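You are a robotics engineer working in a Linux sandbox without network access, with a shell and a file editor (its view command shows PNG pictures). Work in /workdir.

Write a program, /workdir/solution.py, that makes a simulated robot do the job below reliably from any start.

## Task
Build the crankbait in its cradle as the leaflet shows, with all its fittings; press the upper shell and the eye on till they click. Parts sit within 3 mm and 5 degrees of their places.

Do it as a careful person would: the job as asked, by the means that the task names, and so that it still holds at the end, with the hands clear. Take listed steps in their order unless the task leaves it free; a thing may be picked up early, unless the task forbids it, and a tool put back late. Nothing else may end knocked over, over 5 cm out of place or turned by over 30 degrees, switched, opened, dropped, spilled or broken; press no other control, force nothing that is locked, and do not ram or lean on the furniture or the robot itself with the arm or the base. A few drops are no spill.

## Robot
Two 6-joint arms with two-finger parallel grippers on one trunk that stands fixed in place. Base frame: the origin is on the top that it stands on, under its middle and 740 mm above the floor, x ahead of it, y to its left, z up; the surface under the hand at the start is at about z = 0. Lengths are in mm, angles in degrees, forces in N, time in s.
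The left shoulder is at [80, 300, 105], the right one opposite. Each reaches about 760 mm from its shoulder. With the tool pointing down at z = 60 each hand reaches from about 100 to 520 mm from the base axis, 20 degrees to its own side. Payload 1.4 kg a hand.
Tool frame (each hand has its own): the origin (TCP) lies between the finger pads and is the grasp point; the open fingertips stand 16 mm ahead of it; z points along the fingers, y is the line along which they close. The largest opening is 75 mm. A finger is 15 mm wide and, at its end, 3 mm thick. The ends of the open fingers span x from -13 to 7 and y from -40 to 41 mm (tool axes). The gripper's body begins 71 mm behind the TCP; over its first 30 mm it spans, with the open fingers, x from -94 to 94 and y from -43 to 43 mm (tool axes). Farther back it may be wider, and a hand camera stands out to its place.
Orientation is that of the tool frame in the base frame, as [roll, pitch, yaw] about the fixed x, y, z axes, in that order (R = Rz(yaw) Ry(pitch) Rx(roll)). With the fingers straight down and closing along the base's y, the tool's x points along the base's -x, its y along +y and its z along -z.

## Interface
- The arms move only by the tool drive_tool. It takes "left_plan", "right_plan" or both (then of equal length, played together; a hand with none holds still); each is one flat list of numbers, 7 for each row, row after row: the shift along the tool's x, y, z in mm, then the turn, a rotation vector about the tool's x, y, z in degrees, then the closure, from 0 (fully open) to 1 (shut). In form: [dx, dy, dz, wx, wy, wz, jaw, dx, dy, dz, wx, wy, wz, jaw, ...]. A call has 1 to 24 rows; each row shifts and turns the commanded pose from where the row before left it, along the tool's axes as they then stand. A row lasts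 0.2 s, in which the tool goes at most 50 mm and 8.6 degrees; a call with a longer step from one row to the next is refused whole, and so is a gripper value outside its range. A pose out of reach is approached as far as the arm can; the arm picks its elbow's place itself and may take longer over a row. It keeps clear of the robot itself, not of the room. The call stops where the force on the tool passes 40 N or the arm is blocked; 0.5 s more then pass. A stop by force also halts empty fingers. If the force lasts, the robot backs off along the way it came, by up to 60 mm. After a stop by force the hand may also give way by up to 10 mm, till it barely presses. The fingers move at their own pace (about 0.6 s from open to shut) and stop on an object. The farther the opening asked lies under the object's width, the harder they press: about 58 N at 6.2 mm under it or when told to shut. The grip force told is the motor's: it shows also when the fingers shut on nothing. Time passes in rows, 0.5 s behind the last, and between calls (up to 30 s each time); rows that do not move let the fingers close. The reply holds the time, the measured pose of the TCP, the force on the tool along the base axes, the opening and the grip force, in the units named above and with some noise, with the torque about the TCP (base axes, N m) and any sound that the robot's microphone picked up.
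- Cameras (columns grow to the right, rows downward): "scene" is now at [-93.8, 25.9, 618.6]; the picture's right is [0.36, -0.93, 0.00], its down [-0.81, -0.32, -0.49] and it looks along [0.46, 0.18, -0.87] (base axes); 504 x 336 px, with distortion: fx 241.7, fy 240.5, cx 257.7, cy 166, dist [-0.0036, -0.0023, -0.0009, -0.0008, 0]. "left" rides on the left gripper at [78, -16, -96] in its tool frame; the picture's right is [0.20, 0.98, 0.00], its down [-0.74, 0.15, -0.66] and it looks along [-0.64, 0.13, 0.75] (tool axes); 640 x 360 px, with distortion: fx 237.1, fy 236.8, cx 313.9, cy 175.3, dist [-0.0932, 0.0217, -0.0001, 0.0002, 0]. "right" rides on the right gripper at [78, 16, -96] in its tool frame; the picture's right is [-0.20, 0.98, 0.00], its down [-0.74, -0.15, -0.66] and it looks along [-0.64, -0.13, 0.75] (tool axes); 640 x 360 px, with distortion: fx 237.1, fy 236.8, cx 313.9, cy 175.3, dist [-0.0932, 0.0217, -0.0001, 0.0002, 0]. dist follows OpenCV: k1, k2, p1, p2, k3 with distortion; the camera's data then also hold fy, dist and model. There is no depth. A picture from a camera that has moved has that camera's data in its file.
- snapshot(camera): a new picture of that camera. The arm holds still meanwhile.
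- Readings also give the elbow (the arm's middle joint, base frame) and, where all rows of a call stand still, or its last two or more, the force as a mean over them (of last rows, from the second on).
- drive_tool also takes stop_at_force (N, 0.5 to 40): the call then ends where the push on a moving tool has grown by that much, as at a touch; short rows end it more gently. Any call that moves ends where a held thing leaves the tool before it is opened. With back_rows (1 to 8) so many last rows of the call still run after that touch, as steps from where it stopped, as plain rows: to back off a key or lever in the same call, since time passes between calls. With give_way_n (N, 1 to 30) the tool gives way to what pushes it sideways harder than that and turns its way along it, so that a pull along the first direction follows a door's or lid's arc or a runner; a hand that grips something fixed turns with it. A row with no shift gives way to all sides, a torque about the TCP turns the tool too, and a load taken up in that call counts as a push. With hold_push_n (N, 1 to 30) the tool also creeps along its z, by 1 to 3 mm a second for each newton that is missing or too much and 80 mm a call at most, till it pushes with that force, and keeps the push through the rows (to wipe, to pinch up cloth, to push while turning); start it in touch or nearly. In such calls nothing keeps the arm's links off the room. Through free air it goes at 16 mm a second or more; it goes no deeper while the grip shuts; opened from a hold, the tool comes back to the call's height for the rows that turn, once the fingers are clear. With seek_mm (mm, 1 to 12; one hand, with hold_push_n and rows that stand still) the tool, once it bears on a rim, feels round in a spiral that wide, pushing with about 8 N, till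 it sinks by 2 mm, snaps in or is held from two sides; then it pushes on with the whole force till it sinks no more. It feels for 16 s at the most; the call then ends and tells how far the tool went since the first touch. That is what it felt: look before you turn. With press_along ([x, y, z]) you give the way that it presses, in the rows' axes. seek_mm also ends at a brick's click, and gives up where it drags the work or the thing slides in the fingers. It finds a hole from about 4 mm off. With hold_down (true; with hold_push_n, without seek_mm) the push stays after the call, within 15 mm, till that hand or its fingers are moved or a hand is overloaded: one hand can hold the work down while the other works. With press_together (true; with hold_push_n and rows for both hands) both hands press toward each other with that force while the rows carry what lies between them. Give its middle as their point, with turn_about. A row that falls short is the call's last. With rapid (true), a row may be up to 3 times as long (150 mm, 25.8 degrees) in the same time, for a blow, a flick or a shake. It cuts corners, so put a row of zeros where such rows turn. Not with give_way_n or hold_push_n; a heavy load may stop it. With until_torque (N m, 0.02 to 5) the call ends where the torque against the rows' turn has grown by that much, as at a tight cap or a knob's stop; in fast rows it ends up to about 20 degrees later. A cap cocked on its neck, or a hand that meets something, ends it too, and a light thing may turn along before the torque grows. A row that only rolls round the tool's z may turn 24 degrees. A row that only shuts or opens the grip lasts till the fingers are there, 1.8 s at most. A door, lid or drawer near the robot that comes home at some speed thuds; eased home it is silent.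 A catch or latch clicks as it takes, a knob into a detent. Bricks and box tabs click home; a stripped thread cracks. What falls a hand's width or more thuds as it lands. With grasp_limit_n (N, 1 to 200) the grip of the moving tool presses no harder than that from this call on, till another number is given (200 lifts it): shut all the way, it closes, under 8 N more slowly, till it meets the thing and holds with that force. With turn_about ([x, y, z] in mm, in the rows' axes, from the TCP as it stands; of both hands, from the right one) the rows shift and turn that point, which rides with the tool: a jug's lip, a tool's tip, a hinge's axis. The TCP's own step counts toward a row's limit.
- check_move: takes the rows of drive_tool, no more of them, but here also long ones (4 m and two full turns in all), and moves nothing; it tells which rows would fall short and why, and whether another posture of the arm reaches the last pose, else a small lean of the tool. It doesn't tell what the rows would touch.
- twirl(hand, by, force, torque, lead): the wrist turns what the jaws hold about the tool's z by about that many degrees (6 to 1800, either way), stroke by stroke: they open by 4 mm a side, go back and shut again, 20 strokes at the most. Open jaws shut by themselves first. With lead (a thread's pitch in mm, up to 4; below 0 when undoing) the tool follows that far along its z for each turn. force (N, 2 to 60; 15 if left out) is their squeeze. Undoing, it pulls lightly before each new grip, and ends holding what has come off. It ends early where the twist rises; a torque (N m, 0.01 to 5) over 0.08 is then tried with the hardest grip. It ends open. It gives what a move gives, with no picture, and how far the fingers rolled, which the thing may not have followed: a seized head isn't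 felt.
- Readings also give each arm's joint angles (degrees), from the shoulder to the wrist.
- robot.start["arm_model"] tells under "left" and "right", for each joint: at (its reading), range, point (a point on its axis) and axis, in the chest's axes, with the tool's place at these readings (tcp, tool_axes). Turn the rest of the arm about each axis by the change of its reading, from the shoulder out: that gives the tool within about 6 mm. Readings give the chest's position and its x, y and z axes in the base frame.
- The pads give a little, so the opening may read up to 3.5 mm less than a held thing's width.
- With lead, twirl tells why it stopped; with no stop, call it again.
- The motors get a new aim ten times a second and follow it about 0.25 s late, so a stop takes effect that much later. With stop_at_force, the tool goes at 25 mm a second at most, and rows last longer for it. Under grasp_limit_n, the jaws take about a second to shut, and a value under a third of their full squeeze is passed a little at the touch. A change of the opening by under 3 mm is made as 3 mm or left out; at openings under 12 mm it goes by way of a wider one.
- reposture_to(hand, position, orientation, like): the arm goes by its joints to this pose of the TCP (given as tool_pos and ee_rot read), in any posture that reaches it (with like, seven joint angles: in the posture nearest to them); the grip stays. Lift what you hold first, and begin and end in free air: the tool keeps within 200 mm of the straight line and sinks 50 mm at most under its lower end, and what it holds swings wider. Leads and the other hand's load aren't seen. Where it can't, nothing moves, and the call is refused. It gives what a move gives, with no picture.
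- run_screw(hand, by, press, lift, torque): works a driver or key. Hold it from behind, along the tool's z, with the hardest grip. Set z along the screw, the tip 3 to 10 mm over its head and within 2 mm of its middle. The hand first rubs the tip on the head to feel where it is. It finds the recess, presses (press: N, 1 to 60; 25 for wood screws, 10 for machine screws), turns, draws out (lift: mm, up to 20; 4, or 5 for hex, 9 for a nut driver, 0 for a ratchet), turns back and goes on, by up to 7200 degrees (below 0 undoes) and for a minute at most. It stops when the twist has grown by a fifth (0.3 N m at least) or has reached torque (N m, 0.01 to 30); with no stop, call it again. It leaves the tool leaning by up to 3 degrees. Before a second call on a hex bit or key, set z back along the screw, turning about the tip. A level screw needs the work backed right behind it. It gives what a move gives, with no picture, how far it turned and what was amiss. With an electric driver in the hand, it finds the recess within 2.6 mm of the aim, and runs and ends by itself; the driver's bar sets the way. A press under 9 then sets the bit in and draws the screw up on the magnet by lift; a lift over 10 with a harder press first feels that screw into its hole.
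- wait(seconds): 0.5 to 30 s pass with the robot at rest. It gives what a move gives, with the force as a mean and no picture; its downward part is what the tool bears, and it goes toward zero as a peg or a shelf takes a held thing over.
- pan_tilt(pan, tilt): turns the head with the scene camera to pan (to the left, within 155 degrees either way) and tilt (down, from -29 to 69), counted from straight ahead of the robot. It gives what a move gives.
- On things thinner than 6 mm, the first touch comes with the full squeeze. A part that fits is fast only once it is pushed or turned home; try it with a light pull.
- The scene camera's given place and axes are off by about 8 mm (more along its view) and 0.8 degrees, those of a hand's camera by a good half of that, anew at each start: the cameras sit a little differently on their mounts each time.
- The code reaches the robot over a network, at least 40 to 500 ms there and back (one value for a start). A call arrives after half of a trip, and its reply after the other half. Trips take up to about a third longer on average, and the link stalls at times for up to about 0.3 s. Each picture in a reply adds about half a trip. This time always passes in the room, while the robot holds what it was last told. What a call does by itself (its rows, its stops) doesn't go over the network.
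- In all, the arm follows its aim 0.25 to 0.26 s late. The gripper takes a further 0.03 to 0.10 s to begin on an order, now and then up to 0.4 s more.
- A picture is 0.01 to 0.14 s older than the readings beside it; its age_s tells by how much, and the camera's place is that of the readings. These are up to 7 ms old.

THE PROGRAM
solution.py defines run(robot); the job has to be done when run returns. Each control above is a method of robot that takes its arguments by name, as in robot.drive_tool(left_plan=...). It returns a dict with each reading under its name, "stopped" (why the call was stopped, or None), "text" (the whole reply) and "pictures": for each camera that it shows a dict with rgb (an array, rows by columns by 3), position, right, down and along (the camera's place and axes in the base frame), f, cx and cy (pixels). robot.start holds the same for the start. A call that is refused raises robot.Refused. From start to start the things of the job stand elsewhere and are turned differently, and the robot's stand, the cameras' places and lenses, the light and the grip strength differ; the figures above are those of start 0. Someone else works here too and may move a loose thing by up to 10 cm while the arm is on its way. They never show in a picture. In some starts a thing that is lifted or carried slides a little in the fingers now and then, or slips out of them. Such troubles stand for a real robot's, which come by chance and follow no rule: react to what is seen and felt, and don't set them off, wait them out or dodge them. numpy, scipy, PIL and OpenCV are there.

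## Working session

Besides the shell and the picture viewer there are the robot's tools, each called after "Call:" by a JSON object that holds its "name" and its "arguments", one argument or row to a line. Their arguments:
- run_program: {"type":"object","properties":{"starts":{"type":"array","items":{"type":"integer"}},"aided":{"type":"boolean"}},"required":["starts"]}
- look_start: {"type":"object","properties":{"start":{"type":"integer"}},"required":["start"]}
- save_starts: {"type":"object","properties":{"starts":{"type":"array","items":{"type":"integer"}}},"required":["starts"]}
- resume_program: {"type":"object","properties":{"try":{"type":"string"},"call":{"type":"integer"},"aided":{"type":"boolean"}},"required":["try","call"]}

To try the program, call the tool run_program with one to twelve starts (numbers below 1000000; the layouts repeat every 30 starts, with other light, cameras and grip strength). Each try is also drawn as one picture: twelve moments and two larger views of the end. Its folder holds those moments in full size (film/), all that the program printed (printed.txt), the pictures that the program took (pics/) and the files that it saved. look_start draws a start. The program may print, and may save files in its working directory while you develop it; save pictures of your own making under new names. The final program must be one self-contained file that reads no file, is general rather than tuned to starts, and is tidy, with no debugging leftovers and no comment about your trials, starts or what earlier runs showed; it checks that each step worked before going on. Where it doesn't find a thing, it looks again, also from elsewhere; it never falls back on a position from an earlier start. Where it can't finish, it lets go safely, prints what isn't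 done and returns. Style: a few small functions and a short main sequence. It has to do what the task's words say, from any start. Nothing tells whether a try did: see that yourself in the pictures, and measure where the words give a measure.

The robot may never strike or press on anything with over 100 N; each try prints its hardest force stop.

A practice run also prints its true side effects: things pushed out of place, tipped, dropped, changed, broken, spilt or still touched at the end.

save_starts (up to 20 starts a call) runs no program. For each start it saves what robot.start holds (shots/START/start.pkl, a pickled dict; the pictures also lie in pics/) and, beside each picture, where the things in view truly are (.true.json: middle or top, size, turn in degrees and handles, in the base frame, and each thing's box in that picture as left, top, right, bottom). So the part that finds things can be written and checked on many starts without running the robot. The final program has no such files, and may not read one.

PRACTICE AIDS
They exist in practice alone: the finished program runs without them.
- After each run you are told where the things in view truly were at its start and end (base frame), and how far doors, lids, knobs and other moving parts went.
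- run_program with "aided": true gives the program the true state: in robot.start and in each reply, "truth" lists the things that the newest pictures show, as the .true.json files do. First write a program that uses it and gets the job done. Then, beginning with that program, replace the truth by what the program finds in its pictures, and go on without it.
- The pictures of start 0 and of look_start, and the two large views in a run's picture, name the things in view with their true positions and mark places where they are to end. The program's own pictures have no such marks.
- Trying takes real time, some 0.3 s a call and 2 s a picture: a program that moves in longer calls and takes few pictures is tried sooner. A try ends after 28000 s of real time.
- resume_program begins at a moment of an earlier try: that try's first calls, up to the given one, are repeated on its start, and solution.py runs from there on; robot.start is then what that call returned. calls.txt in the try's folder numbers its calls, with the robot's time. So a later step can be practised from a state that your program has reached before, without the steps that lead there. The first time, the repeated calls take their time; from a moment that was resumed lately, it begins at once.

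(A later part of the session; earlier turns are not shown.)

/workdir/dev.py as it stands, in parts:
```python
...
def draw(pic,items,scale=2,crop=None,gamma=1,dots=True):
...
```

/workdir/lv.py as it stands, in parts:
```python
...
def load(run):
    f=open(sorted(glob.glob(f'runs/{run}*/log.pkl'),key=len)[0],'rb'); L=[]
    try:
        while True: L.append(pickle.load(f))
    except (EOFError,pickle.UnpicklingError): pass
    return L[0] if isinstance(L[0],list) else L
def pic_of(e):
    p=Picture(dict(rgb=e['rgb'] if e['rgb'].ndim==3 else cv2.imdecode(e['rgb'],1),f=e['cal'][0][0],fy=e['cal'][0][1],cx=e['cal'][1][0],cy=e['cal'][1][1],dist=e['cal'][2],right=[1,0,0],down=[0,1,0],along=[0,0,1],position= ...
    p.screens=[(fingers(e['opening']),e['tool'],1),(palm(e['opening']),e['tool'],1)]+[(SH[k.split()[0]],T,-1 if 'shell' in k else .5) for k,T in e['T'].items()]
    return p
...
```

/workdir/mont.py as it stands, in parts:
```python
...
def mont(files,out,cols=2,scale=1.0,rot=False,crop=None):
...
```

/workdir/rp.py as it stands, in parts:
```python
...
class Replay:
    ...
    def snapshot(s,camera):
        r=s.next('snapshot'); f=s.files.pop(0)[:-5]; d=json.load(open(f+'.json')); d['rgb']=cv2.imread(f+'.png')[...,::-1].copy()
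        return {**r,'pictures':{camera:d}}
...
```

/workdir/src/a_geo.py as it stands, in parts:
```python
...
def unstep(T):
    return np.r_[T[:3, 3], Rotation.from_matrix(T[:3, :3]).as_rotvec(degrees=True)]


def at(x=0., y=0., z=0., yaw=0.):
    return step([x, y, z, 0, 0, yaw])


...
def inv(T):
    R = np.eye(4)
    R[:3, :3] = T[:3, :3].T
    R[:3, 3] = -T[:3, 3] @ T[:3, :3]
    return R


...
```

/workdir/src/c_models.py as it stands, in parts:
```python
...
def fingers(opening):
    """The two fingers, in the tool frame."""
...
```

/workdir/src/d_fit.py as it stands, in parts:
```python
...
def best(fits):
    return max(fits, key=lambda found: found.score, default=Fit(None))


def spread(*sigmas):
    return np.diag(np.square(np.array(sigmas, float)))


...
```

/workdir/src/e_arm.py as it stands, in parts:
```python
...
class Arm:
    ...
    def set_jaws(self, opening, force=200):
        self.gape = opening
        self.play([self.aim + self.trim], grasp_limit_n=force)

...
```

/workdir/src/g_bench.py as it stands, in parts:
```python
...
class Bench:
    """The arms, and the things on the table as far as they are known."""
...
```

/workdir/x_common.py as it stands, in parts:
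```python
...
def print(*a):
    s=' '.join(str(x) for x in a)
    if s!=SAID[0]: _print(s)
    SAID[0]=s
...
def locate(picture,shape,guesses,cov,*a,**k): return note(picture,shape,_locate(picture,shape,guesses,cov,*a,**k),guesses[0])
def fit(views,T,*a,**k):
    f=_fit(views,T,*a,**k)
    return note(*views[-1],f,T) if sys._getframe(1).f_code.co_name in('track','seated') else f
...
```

View /workdir/v/a.png

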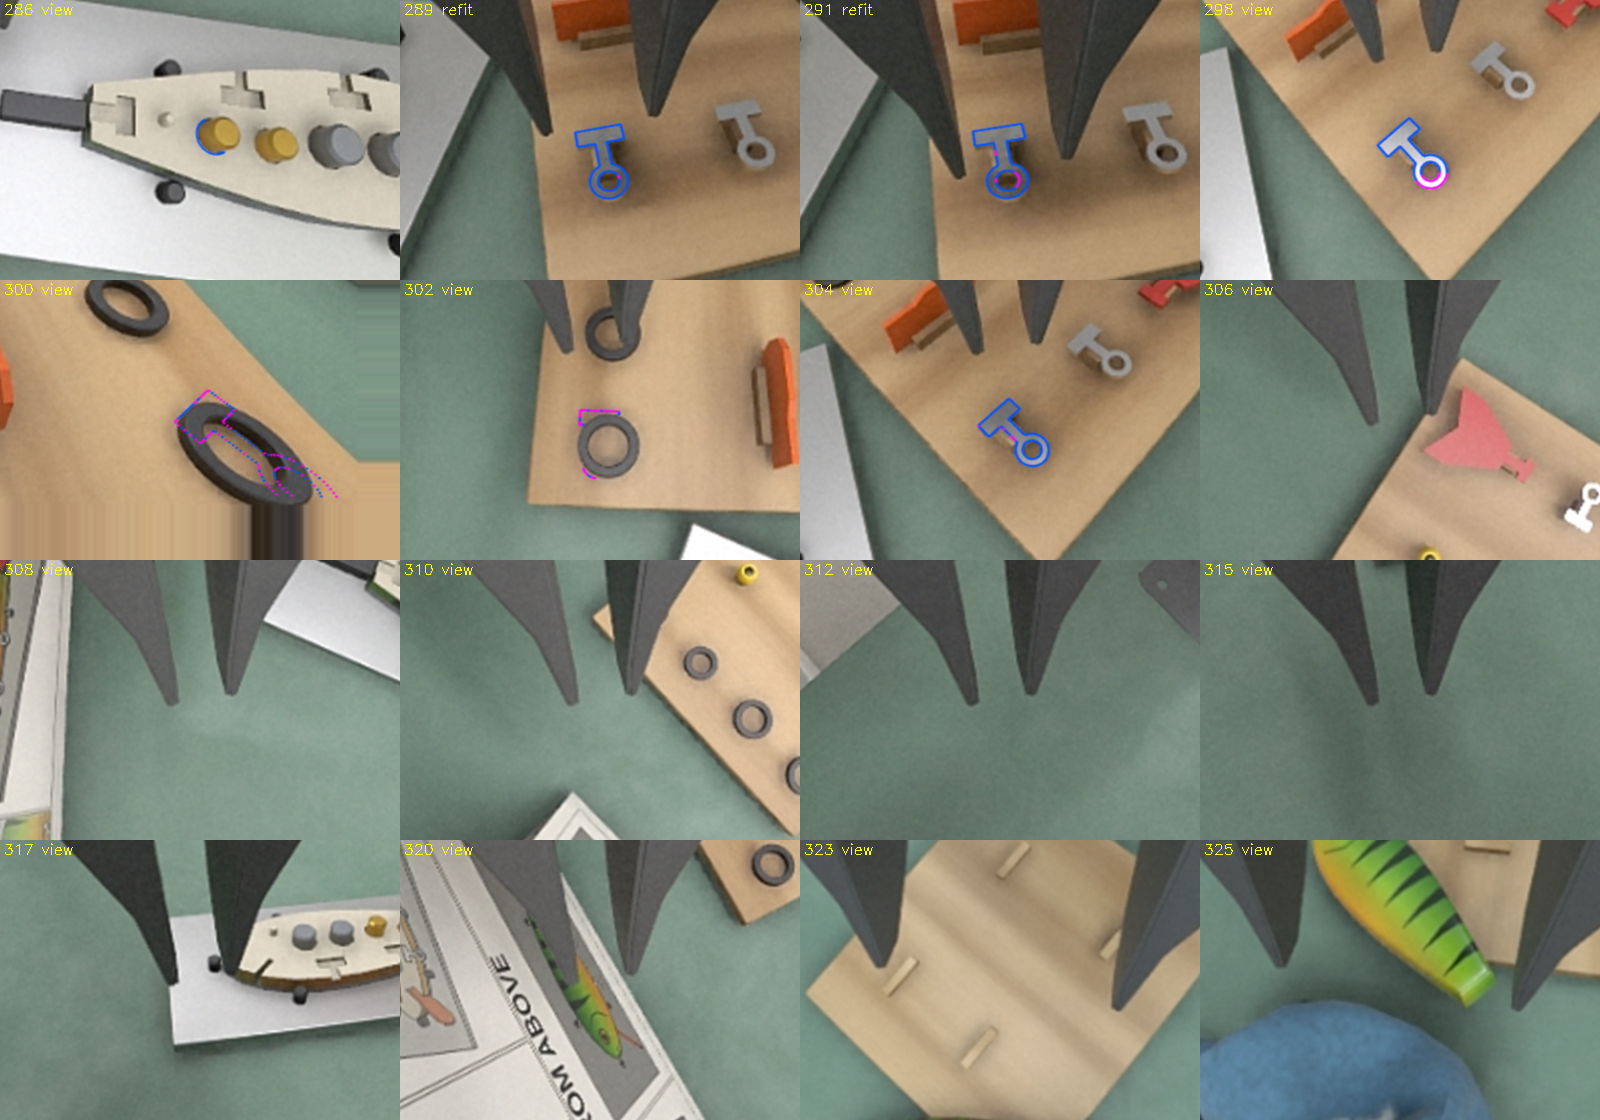

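```bash
cd /workdir && cat > q10.py <<'E'
from lv import *
def mountcheck(run,side,ns=None):
    L=[e for e in load(run) if e['kind']=='look' and e['side']==side and e['grip'] is None and (ns is None or ns[0]<=e['n']<=ns[1])][::3][:12]; V=[]
    for e in L:
        p=pic_of(e); p.camera=inv(e['tool'])@e['camera']; p.screens=[]; V.append((p,fingers(e['opening'])))
    f=fit(V,at(),spread(4,4,4,.4,.4,.4),(3,2,1.5,1.5)); print(run,side,len(V),'s%.2f'%f.score,unstep(f.T),'mount',(inv(e['tool'])@e['camera'])[:3,3])
for s in (1,13,15,21,60,67,63,65,71,72,84,89):
    for side in('left','right'):
        try: mountcheck('022_start%d'%s,side)
        except Exception as x: print(s,x)
E
python3 q10.py | head -30; python3 lv.py 022_start1 346 649 | grep "refit" | cut -c1-175 | head -12;  python3 lv.py 022_start1 291 300 fq >/dev/null
```

```text
022_start1 left 12 s0.65 [0.1  0.01 0.   0.06 0.06 0.07] mount [ 77.39 -16.89 -96.81]
022_start1 right 12 s0.61 [-0.76 -0.4  -0.67 -1.12  0.94 -1.07] mount [ 75.22   6.92 -89.6 ]
022_start13 left 7 s0.66 [-0.03  0.01  0.09 -0.09  0.15 -0.  ] mount [ 79.95 -17.43 -90.72]
022_start13 right 6 s0.70 [-0.07  0.03  0.27  0.01  0.39 -0.  ] mount [  85.58   17.24 -101.78]
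022_start15 left 12 s0.64 [-0.13 -0.    0.31  0.04  0.43  0.08] mount [ 71.89 -16.47 -94.51]
022_start15 right 9 s0.58 [-0.61 -0.1   0.89  0.02  0.31  0.01] mount [ 74.59  13.81 -90.23]
022_start21 left 7 s0.60 [-0.13  0.02  0.24  0.06  0.33  0.11] mount [ 81.31 -18.52 -96.07]
022_start21 right 6 s0.64 [-0.11  0.04  0.12  0.14  0.19  0.04] mount [  85.73   18.37 -101.44]
022_start60 left 11 s0.67 [-0.39  0.01  0.61  0.04  0.51 -0.03] mount [ 78.45 -16.31 -91.42]
022_start60 right 10 s0.46 [ 0.31  0.16 -1.16  0.18  0.26 -0.99] mount [ 78.02  14.55 -87.52]
022_start67 left 12 s0.62 [-0.01  0.02  0.09 -0.03  0.14  0.03] mount [ 77.85 -16.87 -86.82]
022_start67 right 12 s0.65 [-0.88 -0.07  1.71 -0.04  0.52  0.11] mount [  86.32   15.44 -103.93]
022_start63 left 7 s0.68 [-0.36 -0.04  0.3   0.17  0.32  0.06] mount [ 74.67 -16.07 -93.09]
022_start63 right 8 s0.60 [ 0.19  0.07  0.12 -0.29  0.17 -0.71] mount [ 80.93  21.14 -98.19]
022_start65 left 12 s0.63 [-0.6   0.12  0.57  0.15  0.37  0.09] mount [ 81.41 -13.   -88.15]
022_start65 right 12 s0.64 [-0.35 -0.02  0.68  0.01  0.47 -0.01] mount [ 79.01  17.31 -89.44]
022_start71 left 12 s0.60 [ 0.09 -0.09 -1.3  -0.11 -0.39  0.09] mount [ 72.59 -17.93 -93.94]
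022_start71 right 12 s0.72 [-0.65  0.02  1.16  0.55  0.39  0.5 ] mount [ 81.16  16.84 -99.  ]
022_start72 left 12 s0.62 [-0.    0.02  0.06  0.12  0.19  0.18] mount [ 84.4  -19.06 -99.39]
022_start72 right 12 s0.74 [-0.29 -0.01  0.5  -0.    0.42  0.03] mount [ 80.55  16.44 -96.3 ]
022_start84 left 8 s0.67 [-0.65  0.18  1.44  0.07  0.46  0.08] mount [  81.71  -14.68 -103.94]
022_start84 right 8 s0.66 [ 0.12  0.07 -0.21  0.14 -0.04  0.09] mount [ 79.48  17.39 -95.22]
022_start89 left 12 s0.67 [-0.22  0.09  0.48 -0.05  0.25  0.02] mount [ 76.97 -15.92 -90.28]
022_start89 right 12 s0.61 [-0.07  0.05 -0.07  0.12  0.17  0.09] mount [ 80.67  18.07 -89.95]
#354 hanger 1 refit<pick<fetch r tip [ 273.2 -215.9   57.9] o24.1 F0.8 cbl fit [ 288.  -211.7   22. ] y-86.2 t0.4 s0.97 n166 true [294, -224, 23] y-90 t0
#356 hanger 1 refit<pick<fetch r tip [ 270.8 -212.5   39.5] o24.1 F-0.9 cbl fit [ 287.7 -211.8   22.5] y-86.5 t0.6 s1.00 n166 true [294, -224, 23] y-90 t0
#441 hanger 1 refit<pick<fetch r tip [ 273.6 -213.1   60.1] o24.1 F1.0 bl fit [ 287.8 -211.8   22.3] y-86.4 t0.2 s1.00 n166 true [294, -224, 23] y-90 t0
#443 hanger 1 refit<pick<fetch r tip [ 271.2 -214.1   40.8] o24.1 F-0.5 bl fit [ 287.3 -211.9   22.6] y-86.1 t0.4 s1.00 n166 true [294, -224, 23] y-90 t0
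#459 hanger 1 refit<pick<fetch r tip [ 271.  -212.4   60.1] o24.1 F-0.4 bl fit [ 288.1 -213.1   22.4] y-85.3 t0.5 s1.00 n166 true [294, -225, 23] y-89 t0
#461 hanger 1 refit<pick<fetch r tip [ 271.2 -216.3   40.2] o24.1 F0.3 cbl fit [ 287.6 -213.1   22.8] y-85.6 t0.5 s0.99 n166 true [294, -225, 23] y-89 t0
#517 hanger 1 refit<pick<fetch r tip [ 268.1 -212.9   59.6] o24.1 F0.9 cbl fit [ 288.8 -212.9   21.8] y-85.7 t1.2 s0.98 n166 true [294, -225, 23] y-89 t0
#519 hanger 1 refit<pick<fetch r tip [ 268.4 -213.1   37. ] o24.1 F-0.9 cbl fit [ 288.  -213.    22.8] y-85.7 t1.1 s0.96 n166 true [294, -225, 23] y-89 t0
#577 hanger 1 refit<pick<fetch r tip [ 410.1 -209.8   59.1] o24.1 F-0.6 cbl fit [ 407.1 -194.8   16. ] y10.4 t0.0 s0.18 n166 true [294, -225, 23] y-89 t0
```

View /workdir/v/a.png

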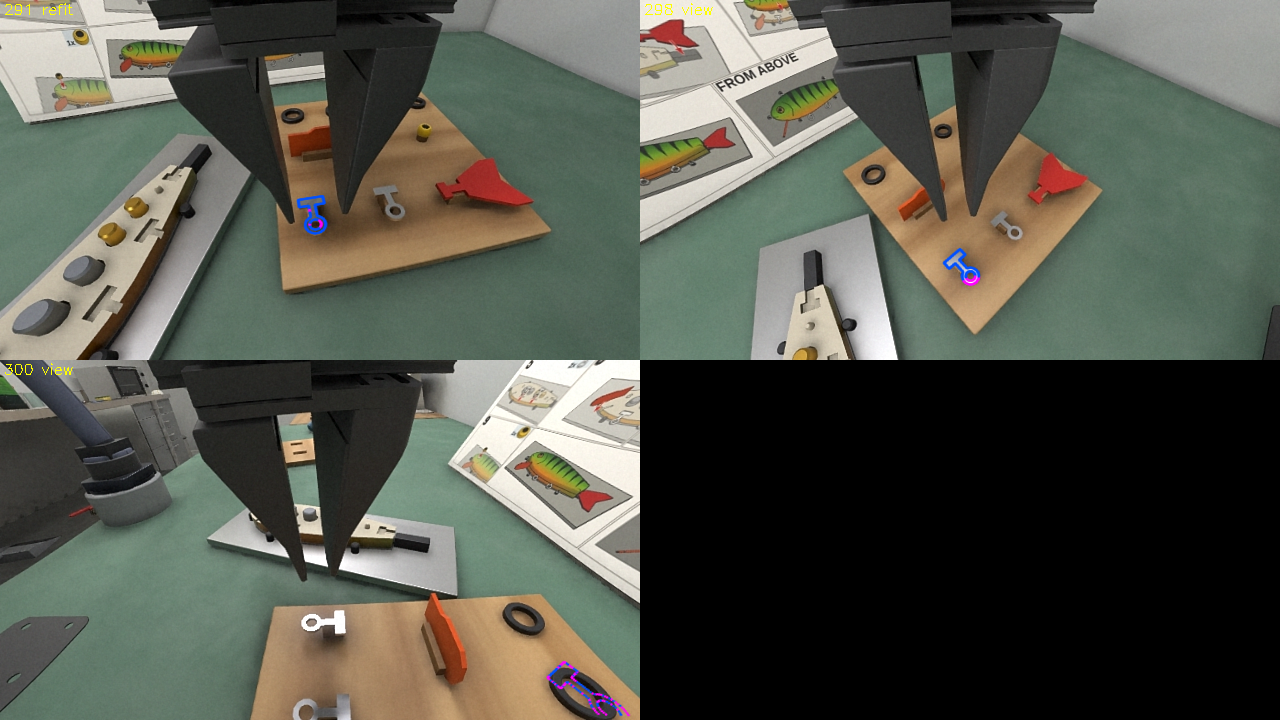

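```bash
cd /workdir && cat > q11.py <<'E'
from rp import *
def calviews(run):
    R=Replay(run,20); b=Bench(R); out=[]
    for arm in b.arms:
        V=[]
        for opening in (75,50,25):
            arm.set_jaws(opening); p=arm.snapshot(); p.camera=at(); V.append((p,fingers(arm.opening))); p.opening=arm.opening
        out.append((arm,V))
    return out
def cal(arm,views):
    T=inv(arm.mount); cov = spread(4, 4, 4, .4, .4, .4)
    S=[locate(*view, [T], cov, 14) for view in views]
    return fit(views, best(S).T, cov, prior=T),S
if __name__=='__main__':
  ims=[]
  for run,k in [('022_start1',1),('022_start60',1),('022_start63',1),('022_start72',1)]:
    arm,V=calviews(run)[k]; f,S=cal(arm,V); print(run,[p.opening for p,_ in V],'told',arm.mount[:3,3],'fit',inv(f.T)[:3,3],'%.2f'%f.score,unstep(arm.mount@f.T),[(round(s.score,2),inv(s.T)[:3,3].round(1)) for s in S])
    for p,sh in V[::2]: ims.append(draw(p,[(sh,f.T)],2,((314,190),400,190),.7))
  mont(ims,'v/a.png',2)
E
python3 q11.py | cut -c1-330
```

```text
Traceback (most recent call last):
  File "/workdir/q11.py", line 17, in <module>
    arm,V=calviews(run)[k]; f,S=cal(arm,V); print(run,[p.opening for p,_ in V],'told',arm.mount[:3,3],'fit',inv(f.T)[:3,3],'%.2f'%f.score,unstep(arm.mount@f.T),[(round(s.score,2),inv(s.T)[:3,3].round(1)) for s in S])
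          ~~~~~~~~^^^^^
  File "/workdir/q11.py", line 7, in calviews
    arm.set_jaws(opening); p=arm.snapshot(); p.camera=at(); V.append((p,fingers(arm.opening))); p.opening=arm.opening
    ~~~~~~~~~~~~^^^^^^^^^
  File "/workdir/src/e_arm.py", line 252, in set_jaws
    self.play([self.aim + self.trim], grasp_limit_n=force)
    ~~~~~~~~~^^^^^^^^^^^^^^^^^^^^^^^^^^^^^^^^^^^^^^^^^^^^^
  File "/workdir/src/e_arm.py", line 192, in play
    reply = self.robot.drive_tool(**{self.side + '_plan': rows[k:k + 24].ravel().tolist()}, **options)
  File "/workdir/rp.py", line 22, in drive_tool
    def drive_tool(s,**k): return s.next('drive_tool')
                                  ~~~~~~^^^^^^^^^^^^^^
  File "/workdir/rp.py", line 20, in next
    if int(r[0])>s.hw+8: s.hw=int(r[0]); print(s.n,r,'cpu %.0f'%time.process_time(),[sys._getframe(k).f_code.co_name for k in range(2,7)])
                                                                                     ~~~~~~~~~~~~~^^^
ValueError: call stack is not deep enough
```

View /workdir/v/a.png

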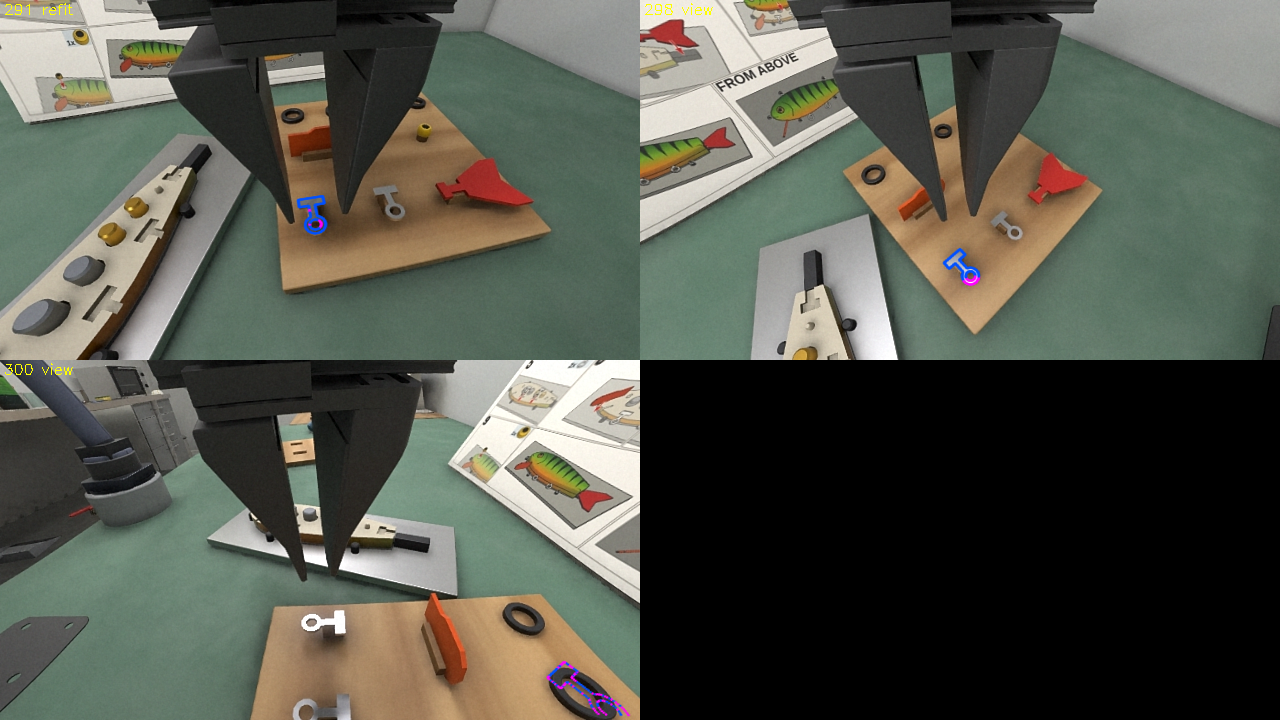

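```bash
cd /workdir && ls && wc -l src/* && cat src/e_arm.py
```

```text
ba.py
base0.py
base1.py
body.pkl
c1.py
c2.py
c3.py
c4.py
chk.py
cradle.pkl
dev.py
ds.pkl
ds.py
dv.py
e1.py
e2.py
e3.py
e4.py
ed.py
f1.py
f2.py
f3.py
fin.pkl
geo.py
h1.py
hv.py
iv.py
jv.py
k1.py
k2.py
k3.py
k4.py
k5.py
k6.py
k7.py
k8.py
k9.py
kin.py
kk.py
kv.py
ld.py
lower.pkl
lv.py
m1.py
m10.py
m11.py
m12.py
m2.py
m3.py
m4.py
m5.py
m6.py
m6b.py
m7.py
m8.py
m8b.py
m9.py
mk.sh
mont.py
mv.py
o1.txt
o2.txt
obs.pkl
obs2.pkl
p1.py
p2.py
p3.py
pf.py
pics
q1.py
q10.py
q11.py
q2.py
q3.py
q4.py
q5.py
q6.py
q7.py
q8.py
q9.py
rp.py
runs
shots
sl.py
solution.py
src
src_ctx5
src_ctx7
start0
t1.py
t2.py
t3.py
t4.py
tab.py
tm.py
upper.pkl
v
w1.py
w2.py
w3.py
w4.py
w5.py
w6.py
w7.py
w8.py
x1.py
x2.py
x3.py
x4.py
x5.py
x6.py
x7.py
x8.py
x_common.py
x_truth.py
   81 src/a_geo.py
  100 src/b_shape.py
  134 src/c_models.py
  214 src/d_fit.py
  266 src/e_arm.py
  154 src/f_parts.py
  107 src/g_bench.py
  166 src/h_plan.py
  304 src/i_find.py
  224 src/j_skills.py
   94 src/z_main.py
 1844 total


# ---------------------------------------------------------------- the arms

DOWN = turn(y=180)
JOINTS = [0, 1, 3, 4, 5, 6]
SLACK = np.array([.25, .7, .6, .5, .5, .5])
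STIFFNESS = 1000 * np.radians([85, 85, 85, 9, 10, 10])
WIGGLE = np.outer([*np.linspace(2.1, .9, 10) * (-1) ** np.arange(10), 0], [.3, .7, -.55, .5, .55, .5])


def hand(x, y, z, yaw=0., lean=0.):
    """A tool pose with the fingers down, leaning toward the heading yaw."""
    return at(x, y, z, yaw) @ turn(y=-lean) @ DOWN


def clicked(reply):
    return any(sound in reply['text'].partition('heard')[2] for sound in ('click', 'snap'))


class Errors:
    """A Kalman filter for the gap between the arms' readings and the truth.

    For each arm it holds the joints' zeros and sag, the base's and the tool's
    offset, and a drift that holds only near the last posture. For each landmark
    it holds x, y and yaw.
    """
    ARM = np.array([1, 1.5, 1.5, 2.5, 2, 1.5, 0, 1, 1.5, 3, 3, 0, 3, 3, 3, .5, .7, .05,
                    1, 1, 2, .5, .5, .5, .7, .7, .7, .2, .2, .2])

    def __init__(self):
        self.x, self.cov = np.zeros(0), np.zeros((0, 0))

    def add(self, values, sigmas):
        self.x, self.cov = np.r_[self.x, values], block_diag(self.cov, spread(*sigmas))
        return np.arange(len(self.x) - len(values), len(self.x))

    def fade(self, slots, kept, sigmas):
        scale = np.ones(len(self.x))
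        scale[slots] = kept
        self.x, self.cov = self.x * scale, self.cov * np.outer(scale, scale)
        self.cov[slots, slots] += (1 - kept ** 2) * sigmas ** 2

    def learn(self, miss, slots, noise):
        """Takes in that miss(), which depends on these slots, should be zero, unless that is too unlikely."""
        def miss_at(x):
            self.x = x
            return miss()

        old, J = self.x, np.zeros((6, len(self.x)))
        now = miss_at(old)
        J[:, slots] = np.array([miss_at(old + d) - now for d in .01 * np.eye(len(old))[slots]]).T / .01
        firmness = np.linalg.inv(J @ self.cov @ J.T + noise)
        gain, x = self.cov @ J.T @ firmness, old
        for _ in range(3):
            surprise = miss_at(x) + J @ (old - x)
            x = old - gain @ surprise
        likely = surprise @ firmness @ surprise < 80
        self.x, self.cov = (x, self.cov - gain @ J @ self.cov) if likely else (old, self.cov)
        return likely


class Mark:
    """The place of a landmark, kept in the filter."""

    def __init__(self, errors, T):
        self.errors, self.slots = errors, errors.add([*T[:2, 3], yaw_of(T)], [20, 20, 8])

    @property
    def T(self):
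        x, y, yaw = self.errors.x[self.slots]
        return at(x, y, 0, yaw)


class Linkage:
    """An arm's joints. Angles and poses may come in stacks."""

    def __init__(self, model, chest):
        self.rest, self.range, axes, points = (np.array(model[k], float)[JOINTS] for k in ('at', 'range', 'axis', 'point'))
        self.axes, self.points = unit(axes), points + chest
        self.tool = frame(model['tool_axes'], np.add(model['tcp'], chest))
        self.twists = np.zeros((6, 4, 4))
        self.twists[:, :3, :3] = np.cross(np.eye(3), self.axes[:, None])
        self.twists[:, :3, 3] = np.cross(self.points, self.axes)
        base, shoulder, elbow, hinge, swivel, roll = self.points
        wrist = roll + self.axes[5] * ((swivel - roll) @ self.axes[5])
        self.wrist = inv(self.tool) @ [*wrist, 1]
        self.shoulder = (shoulder - base)[2] + 1j * norm((shoulder - base)[:2])
        self.senses = np.sign(self.axes[range(6), [2, 1, 1, 1, 0, 2]])
        self.lengths = norm(elbow - shoulder), norm(hinge - elbow), norm(wrist - hinge)

    def chain(self, q):
        """The tool's pose, and each joint's axis and place."""
        a = np.radians(q - self.rest)[..., None, None]
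        links = np.eye(4) + np.sin(a) * self.twists + (1 - np.cos(a)) * (self.twists @ self.twists)
        for j in range(1, 6):
            links[..., j, :, :] = links[..., j - 1, :, :] @ links[..., j, :, :]
        axes, points = ((links[..., :3, :3] @ v[..., None])[..., 0] for v in (self.axes, self.points))
        return links[..., 5, :, :] @ self.tool, axes, points + links[..., :3, 3]

    def pose(self, q, errors=None):
        """The tool's pose as it reads or, given the arm's errors, as it truly is."""
        T, axes, points = self.chain(q)
        if errors is None:
            return T
        lever = np.cross(axes, (T @ [-30, 0, -110, 1])[..., None, :3] - points)[..., 2] / 300
        bent = self.chain(q + errors[:6] + errors[6:12] * lever)[0]
        return step(errors[12:18]) @ bent @ step(errors[18:24] + errors[24:])

    def strain(self, q, point, force):
        """How far the soft joints must be told past their place for a point of the tool to push with a force."""
        T, axes, points = self.chain(q)
        return np.cross(axes, (T @ [*point, 1])[..., None, :3] - points) @ force / STIFFNESS

    def bends(self, T):
        """The angles between the links for a pose, by the plain geometry of the arm."""
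        wrist = (T @ self.wrist)[..., :3] - self.points[0]
        heading = np.arctan2(wrist[..., 1], wrist[..., 0])
        x, y, z = ((T[..., 0, k] + 1j * T[..., 1, k]) * np.exp(-1j * heading) for k in range(3))
        pitch = np.arctan2(-z.real, -T[..., 2, 2])
        upper, fore, drop = self.lengths
        reach = wrist[..., 2] + 1j * norm(wrist[..., :2], axis=-1) - self.shoulder + drop * np.exp(1j * pitch)
        elbow = np.arccos(np.clip((abs(reach) ** 2 - upper ** 2 - fore ** 2) / (2 * upper * fore), -1, 1))
        lift = np.angle(reach / (upper + fore * np.exp(1j * elbow)))
        swivel, roll = np.arctan2(z.imag, np.hypot(z.real, T[..., 2, 2])), np.arctan2(-x.imag, y.imag)
        return self.senses * np.degrees(np.stack([heading, lift, elbow, pitch - lift - elbow, swivel, roll], -1))

    def solve(self, T, errors=None, rounds=5):
        """The angles for a pose, and the room that they have."""
        zero, aim = self.rest - self.bends(self.tool), T
        for _ in range(rounds):
            aim = aim @ np.linalg.solve(self.pose(zero + self.bends(aim), errors), T)
        q = zero + self.bends(aim)
        return q, self.room(q, aim)

    def room(self, q, T):
        """How many degrees a posture keeps from the limits, a stretched elbow and the robot itself."""
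        base = self.points[0]
        wrist, grip, camera = ((T @ point)[..., :3] for point in (self.wrist, [-28, 0, -37, 1], [64, 0, -131, 1]))
        clear = [norm((wrist - base)[..., :2], axis=-1) / 2 - 22, norm(grip[..., :2], axis=-1) - 110,
                 norm(grip - base + 18 * UP, axis=-1) - 152, norm(camera - base - 64 * UP, axis=-1) - 93,
                 norm(camera[..., :2], axis=-1) - 55, q[..., 2] - 25]
        return np.minimum(np.minimum(q - self.range[:, 0], self.range[:, 1] - q).min(-1), np.min(clear, 0) / 2)


class Arm:
    """One arm, steered in its joints: q is where they read, aim where they are told to go."""

    def __init__(self, robot, side, errors):
        self.robot, self.side, self.errors = robot, side, errors
        self.links = Linkage(robot.start['arm_model'][side], robot.start['chest position'])
        self.slots = errors.add(0 * Errors.ARM, Errors.ARM)
        self.read(robot.start)
        self.aim, self.seen_at, self.trim, self.gape, self.load = self.q, self.q, np.zeros(6), 75, None
        self.mount = inv(self.links.pose(self.q)) @ Picture(robot.start['pictures'][side]).camera
        self.told_mount, self.told_sums = self.mount, np.c_[.02 * np.eye(6), np.zeros(6)]
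        self.parked, self.clicks, self.gripping, self.snags = False, 0, 0., []

    def read(self, reply):
        T = at(*reply[self.side + '_tool_pos'])
        T[:3, :3] = Rotation.from_euler('xyz', reply[self.side + '_ee_rot'], degrees=True).as_matrix()
        self.q = self.links.solve(T)[0]
        self.opening, self.push = reply[self.side + '_opening'], reply[self.side + '_contact_force'][2]

    def pose(self, q):
        return self.links.pose(q, self.errors.x[self.slots])

    @property
    def T(self):
        return self.pose(self.q)

    def solve(self, T, rounds=4):
        return self.links.solve(T, self.errors.x[self.slots], rounds)

    def rows(self, path):
        """Rows that take the aim through these angles; steps that are too long are halved."""
        path, jaw = np.vstack([self.aim, *path]), np.clip(1 - self.gape / 75, 0, 1)
        while True:
            poses = self.links.pose(path)
            rows = np.array([[*unstep(inv(a) @ b), jaw] for a, b in zip(poses, poses[1:])])
            long = np.nonzero((norm(rows[:, :3], axis=1) > 45) | (norm(rows[:, 3:6], axis=1) > 8.3))[0]
            if not len(long):
                return rows
            path = np.insert(path, long + 1, (path[long] + path[long + 1]) / 2, axis=0)

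    def play(self, path, **options):
        """Runs the joints through these angles; false if the arm was stopped."""
        path = np.clip(np.array(path) - self.trim, *(self.links.range + (.3, -.3)).T)
        rows, self.parked = self.rows(path), False
        for k in range(0, len(rows), 24):
            try:
                reply = self.robot.drive_tool(**{self.side + '_plan': rows[k:k + 24].ravel().tolist()}, **options)
            except self.robot.Refused as refusal:
                self.aim = self.q
                raise Trouble(f'a move was refused ({refusal})') from refusal
            self.read(reply)
            self.clicks += clicked(reply)
            halted = reply['stopped'] or 'out of reach' in reply['text']
            self.aim = self.q if halted else path[-1]
            if self.load and (self.opening < self.gripping / 2 or 'left the tool' in str(reply['stopped'])):
                part, self.load = self.load, None
                part.put(at(z=12 - part.middle[2]) @ part.T)
                raise Trouble(f'the {part.name} slipped out')
            if halted:
                return False
        return True

    def line(self, T, pace=12):
        """Angles along the straight way to a pose."""
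        start = self.T
        way = unstep(inv(start) @ T)
        count = int(max(norm(way[:3]) / pace, norm(way[3:]) / 5)) + 1
        path, room = self.solve(np.array([start @ step(way * (k + 1) / count) for k in range(count)]))
        if room[-1] < -1.5:
            raise Trouble(f'the {self.side} arm does not reach there')
        return path

    def lead(self, path):
        """A path with each joint led by as much as its friction holds it back."""
        return path + SLACK * np.clip((path - np.vstack([self.q, path[:-1]])) * len(path) / .1, -1, 1)

    def move(self, T, pace=12):
        path = self.line(T, pace)
        return self.play([*self.lead(path), self.lead(path)[-1], path[-1]])

    def wiggle(self, T):
        """Goes to a pose with a dying wiggle of all joints, which gets past their friction; gives the joints' miss."""
        path = self.line(T)
        self.play([*self.lead(path), *(path[-1] + WIGGLE * self.links.senses)])
        return self.q - path[-1]

    def settle(self, T):
        """Goes to a pose in free air exactly."""
        for _ in range(3):
            miss = np.clip(self.wiggle(T), -1.5, 1.5)
            self.trim = np.clip(self.trim + miss * np.where(abs(miss) > .45, .8, .3), -2, 2)
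            if abs(miss).max() < .55:
                break

    def bear(self, point, *stages):
        """Goes through stages (pose, force, rows), while a point of the tool pushes with that force."""
        path, last = [], self.q
        for T, force, count in stages:
            q = self.line(T)[-1]
            q = q + self.links.strain(q, point, force)
            path.extend(np.linspace(last, q, count + 1)[1:])
            last = q
        return self.play(self.lead(np.array(path)))

    def set_jaws(self, opening, force=200):
        self.gape = opening
        self.play([self.aim + self.trim], grasp_limit_n=force)

    def snapshot(self):
        """A picture. The joints creep, so they are read anew from the camera's told place, less its steady offset."""
        reply = self.robot.snapshot(camera=self.side)
        self.clicks += clicked(reply)
        picture = Picture(reply['pictures'][self.side])
        told, read = picture.camera @ inv(self.told_mount), self.links.pose(self.q)
        axes = np.c_[np.eye(3), read[:3, :3]]
        self.told_sums += axes.T @ np.c_[axes, (told - read)[:3, 3]]
        told[:3, 3] -= axes @ np.linalg.solve(self.told_sums[:, :6], self.told_sums[:, 6])
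        picture.arm, picture.q = self, self.links.solve(told)[0]
        self.errors.fade(self.slots[24:], .8 * np.exp(-norm(picture.q - self.seen_at) / 25), Errors.ARM[24:])
        self.q = self.seen_at = picture.q
        return picture
```

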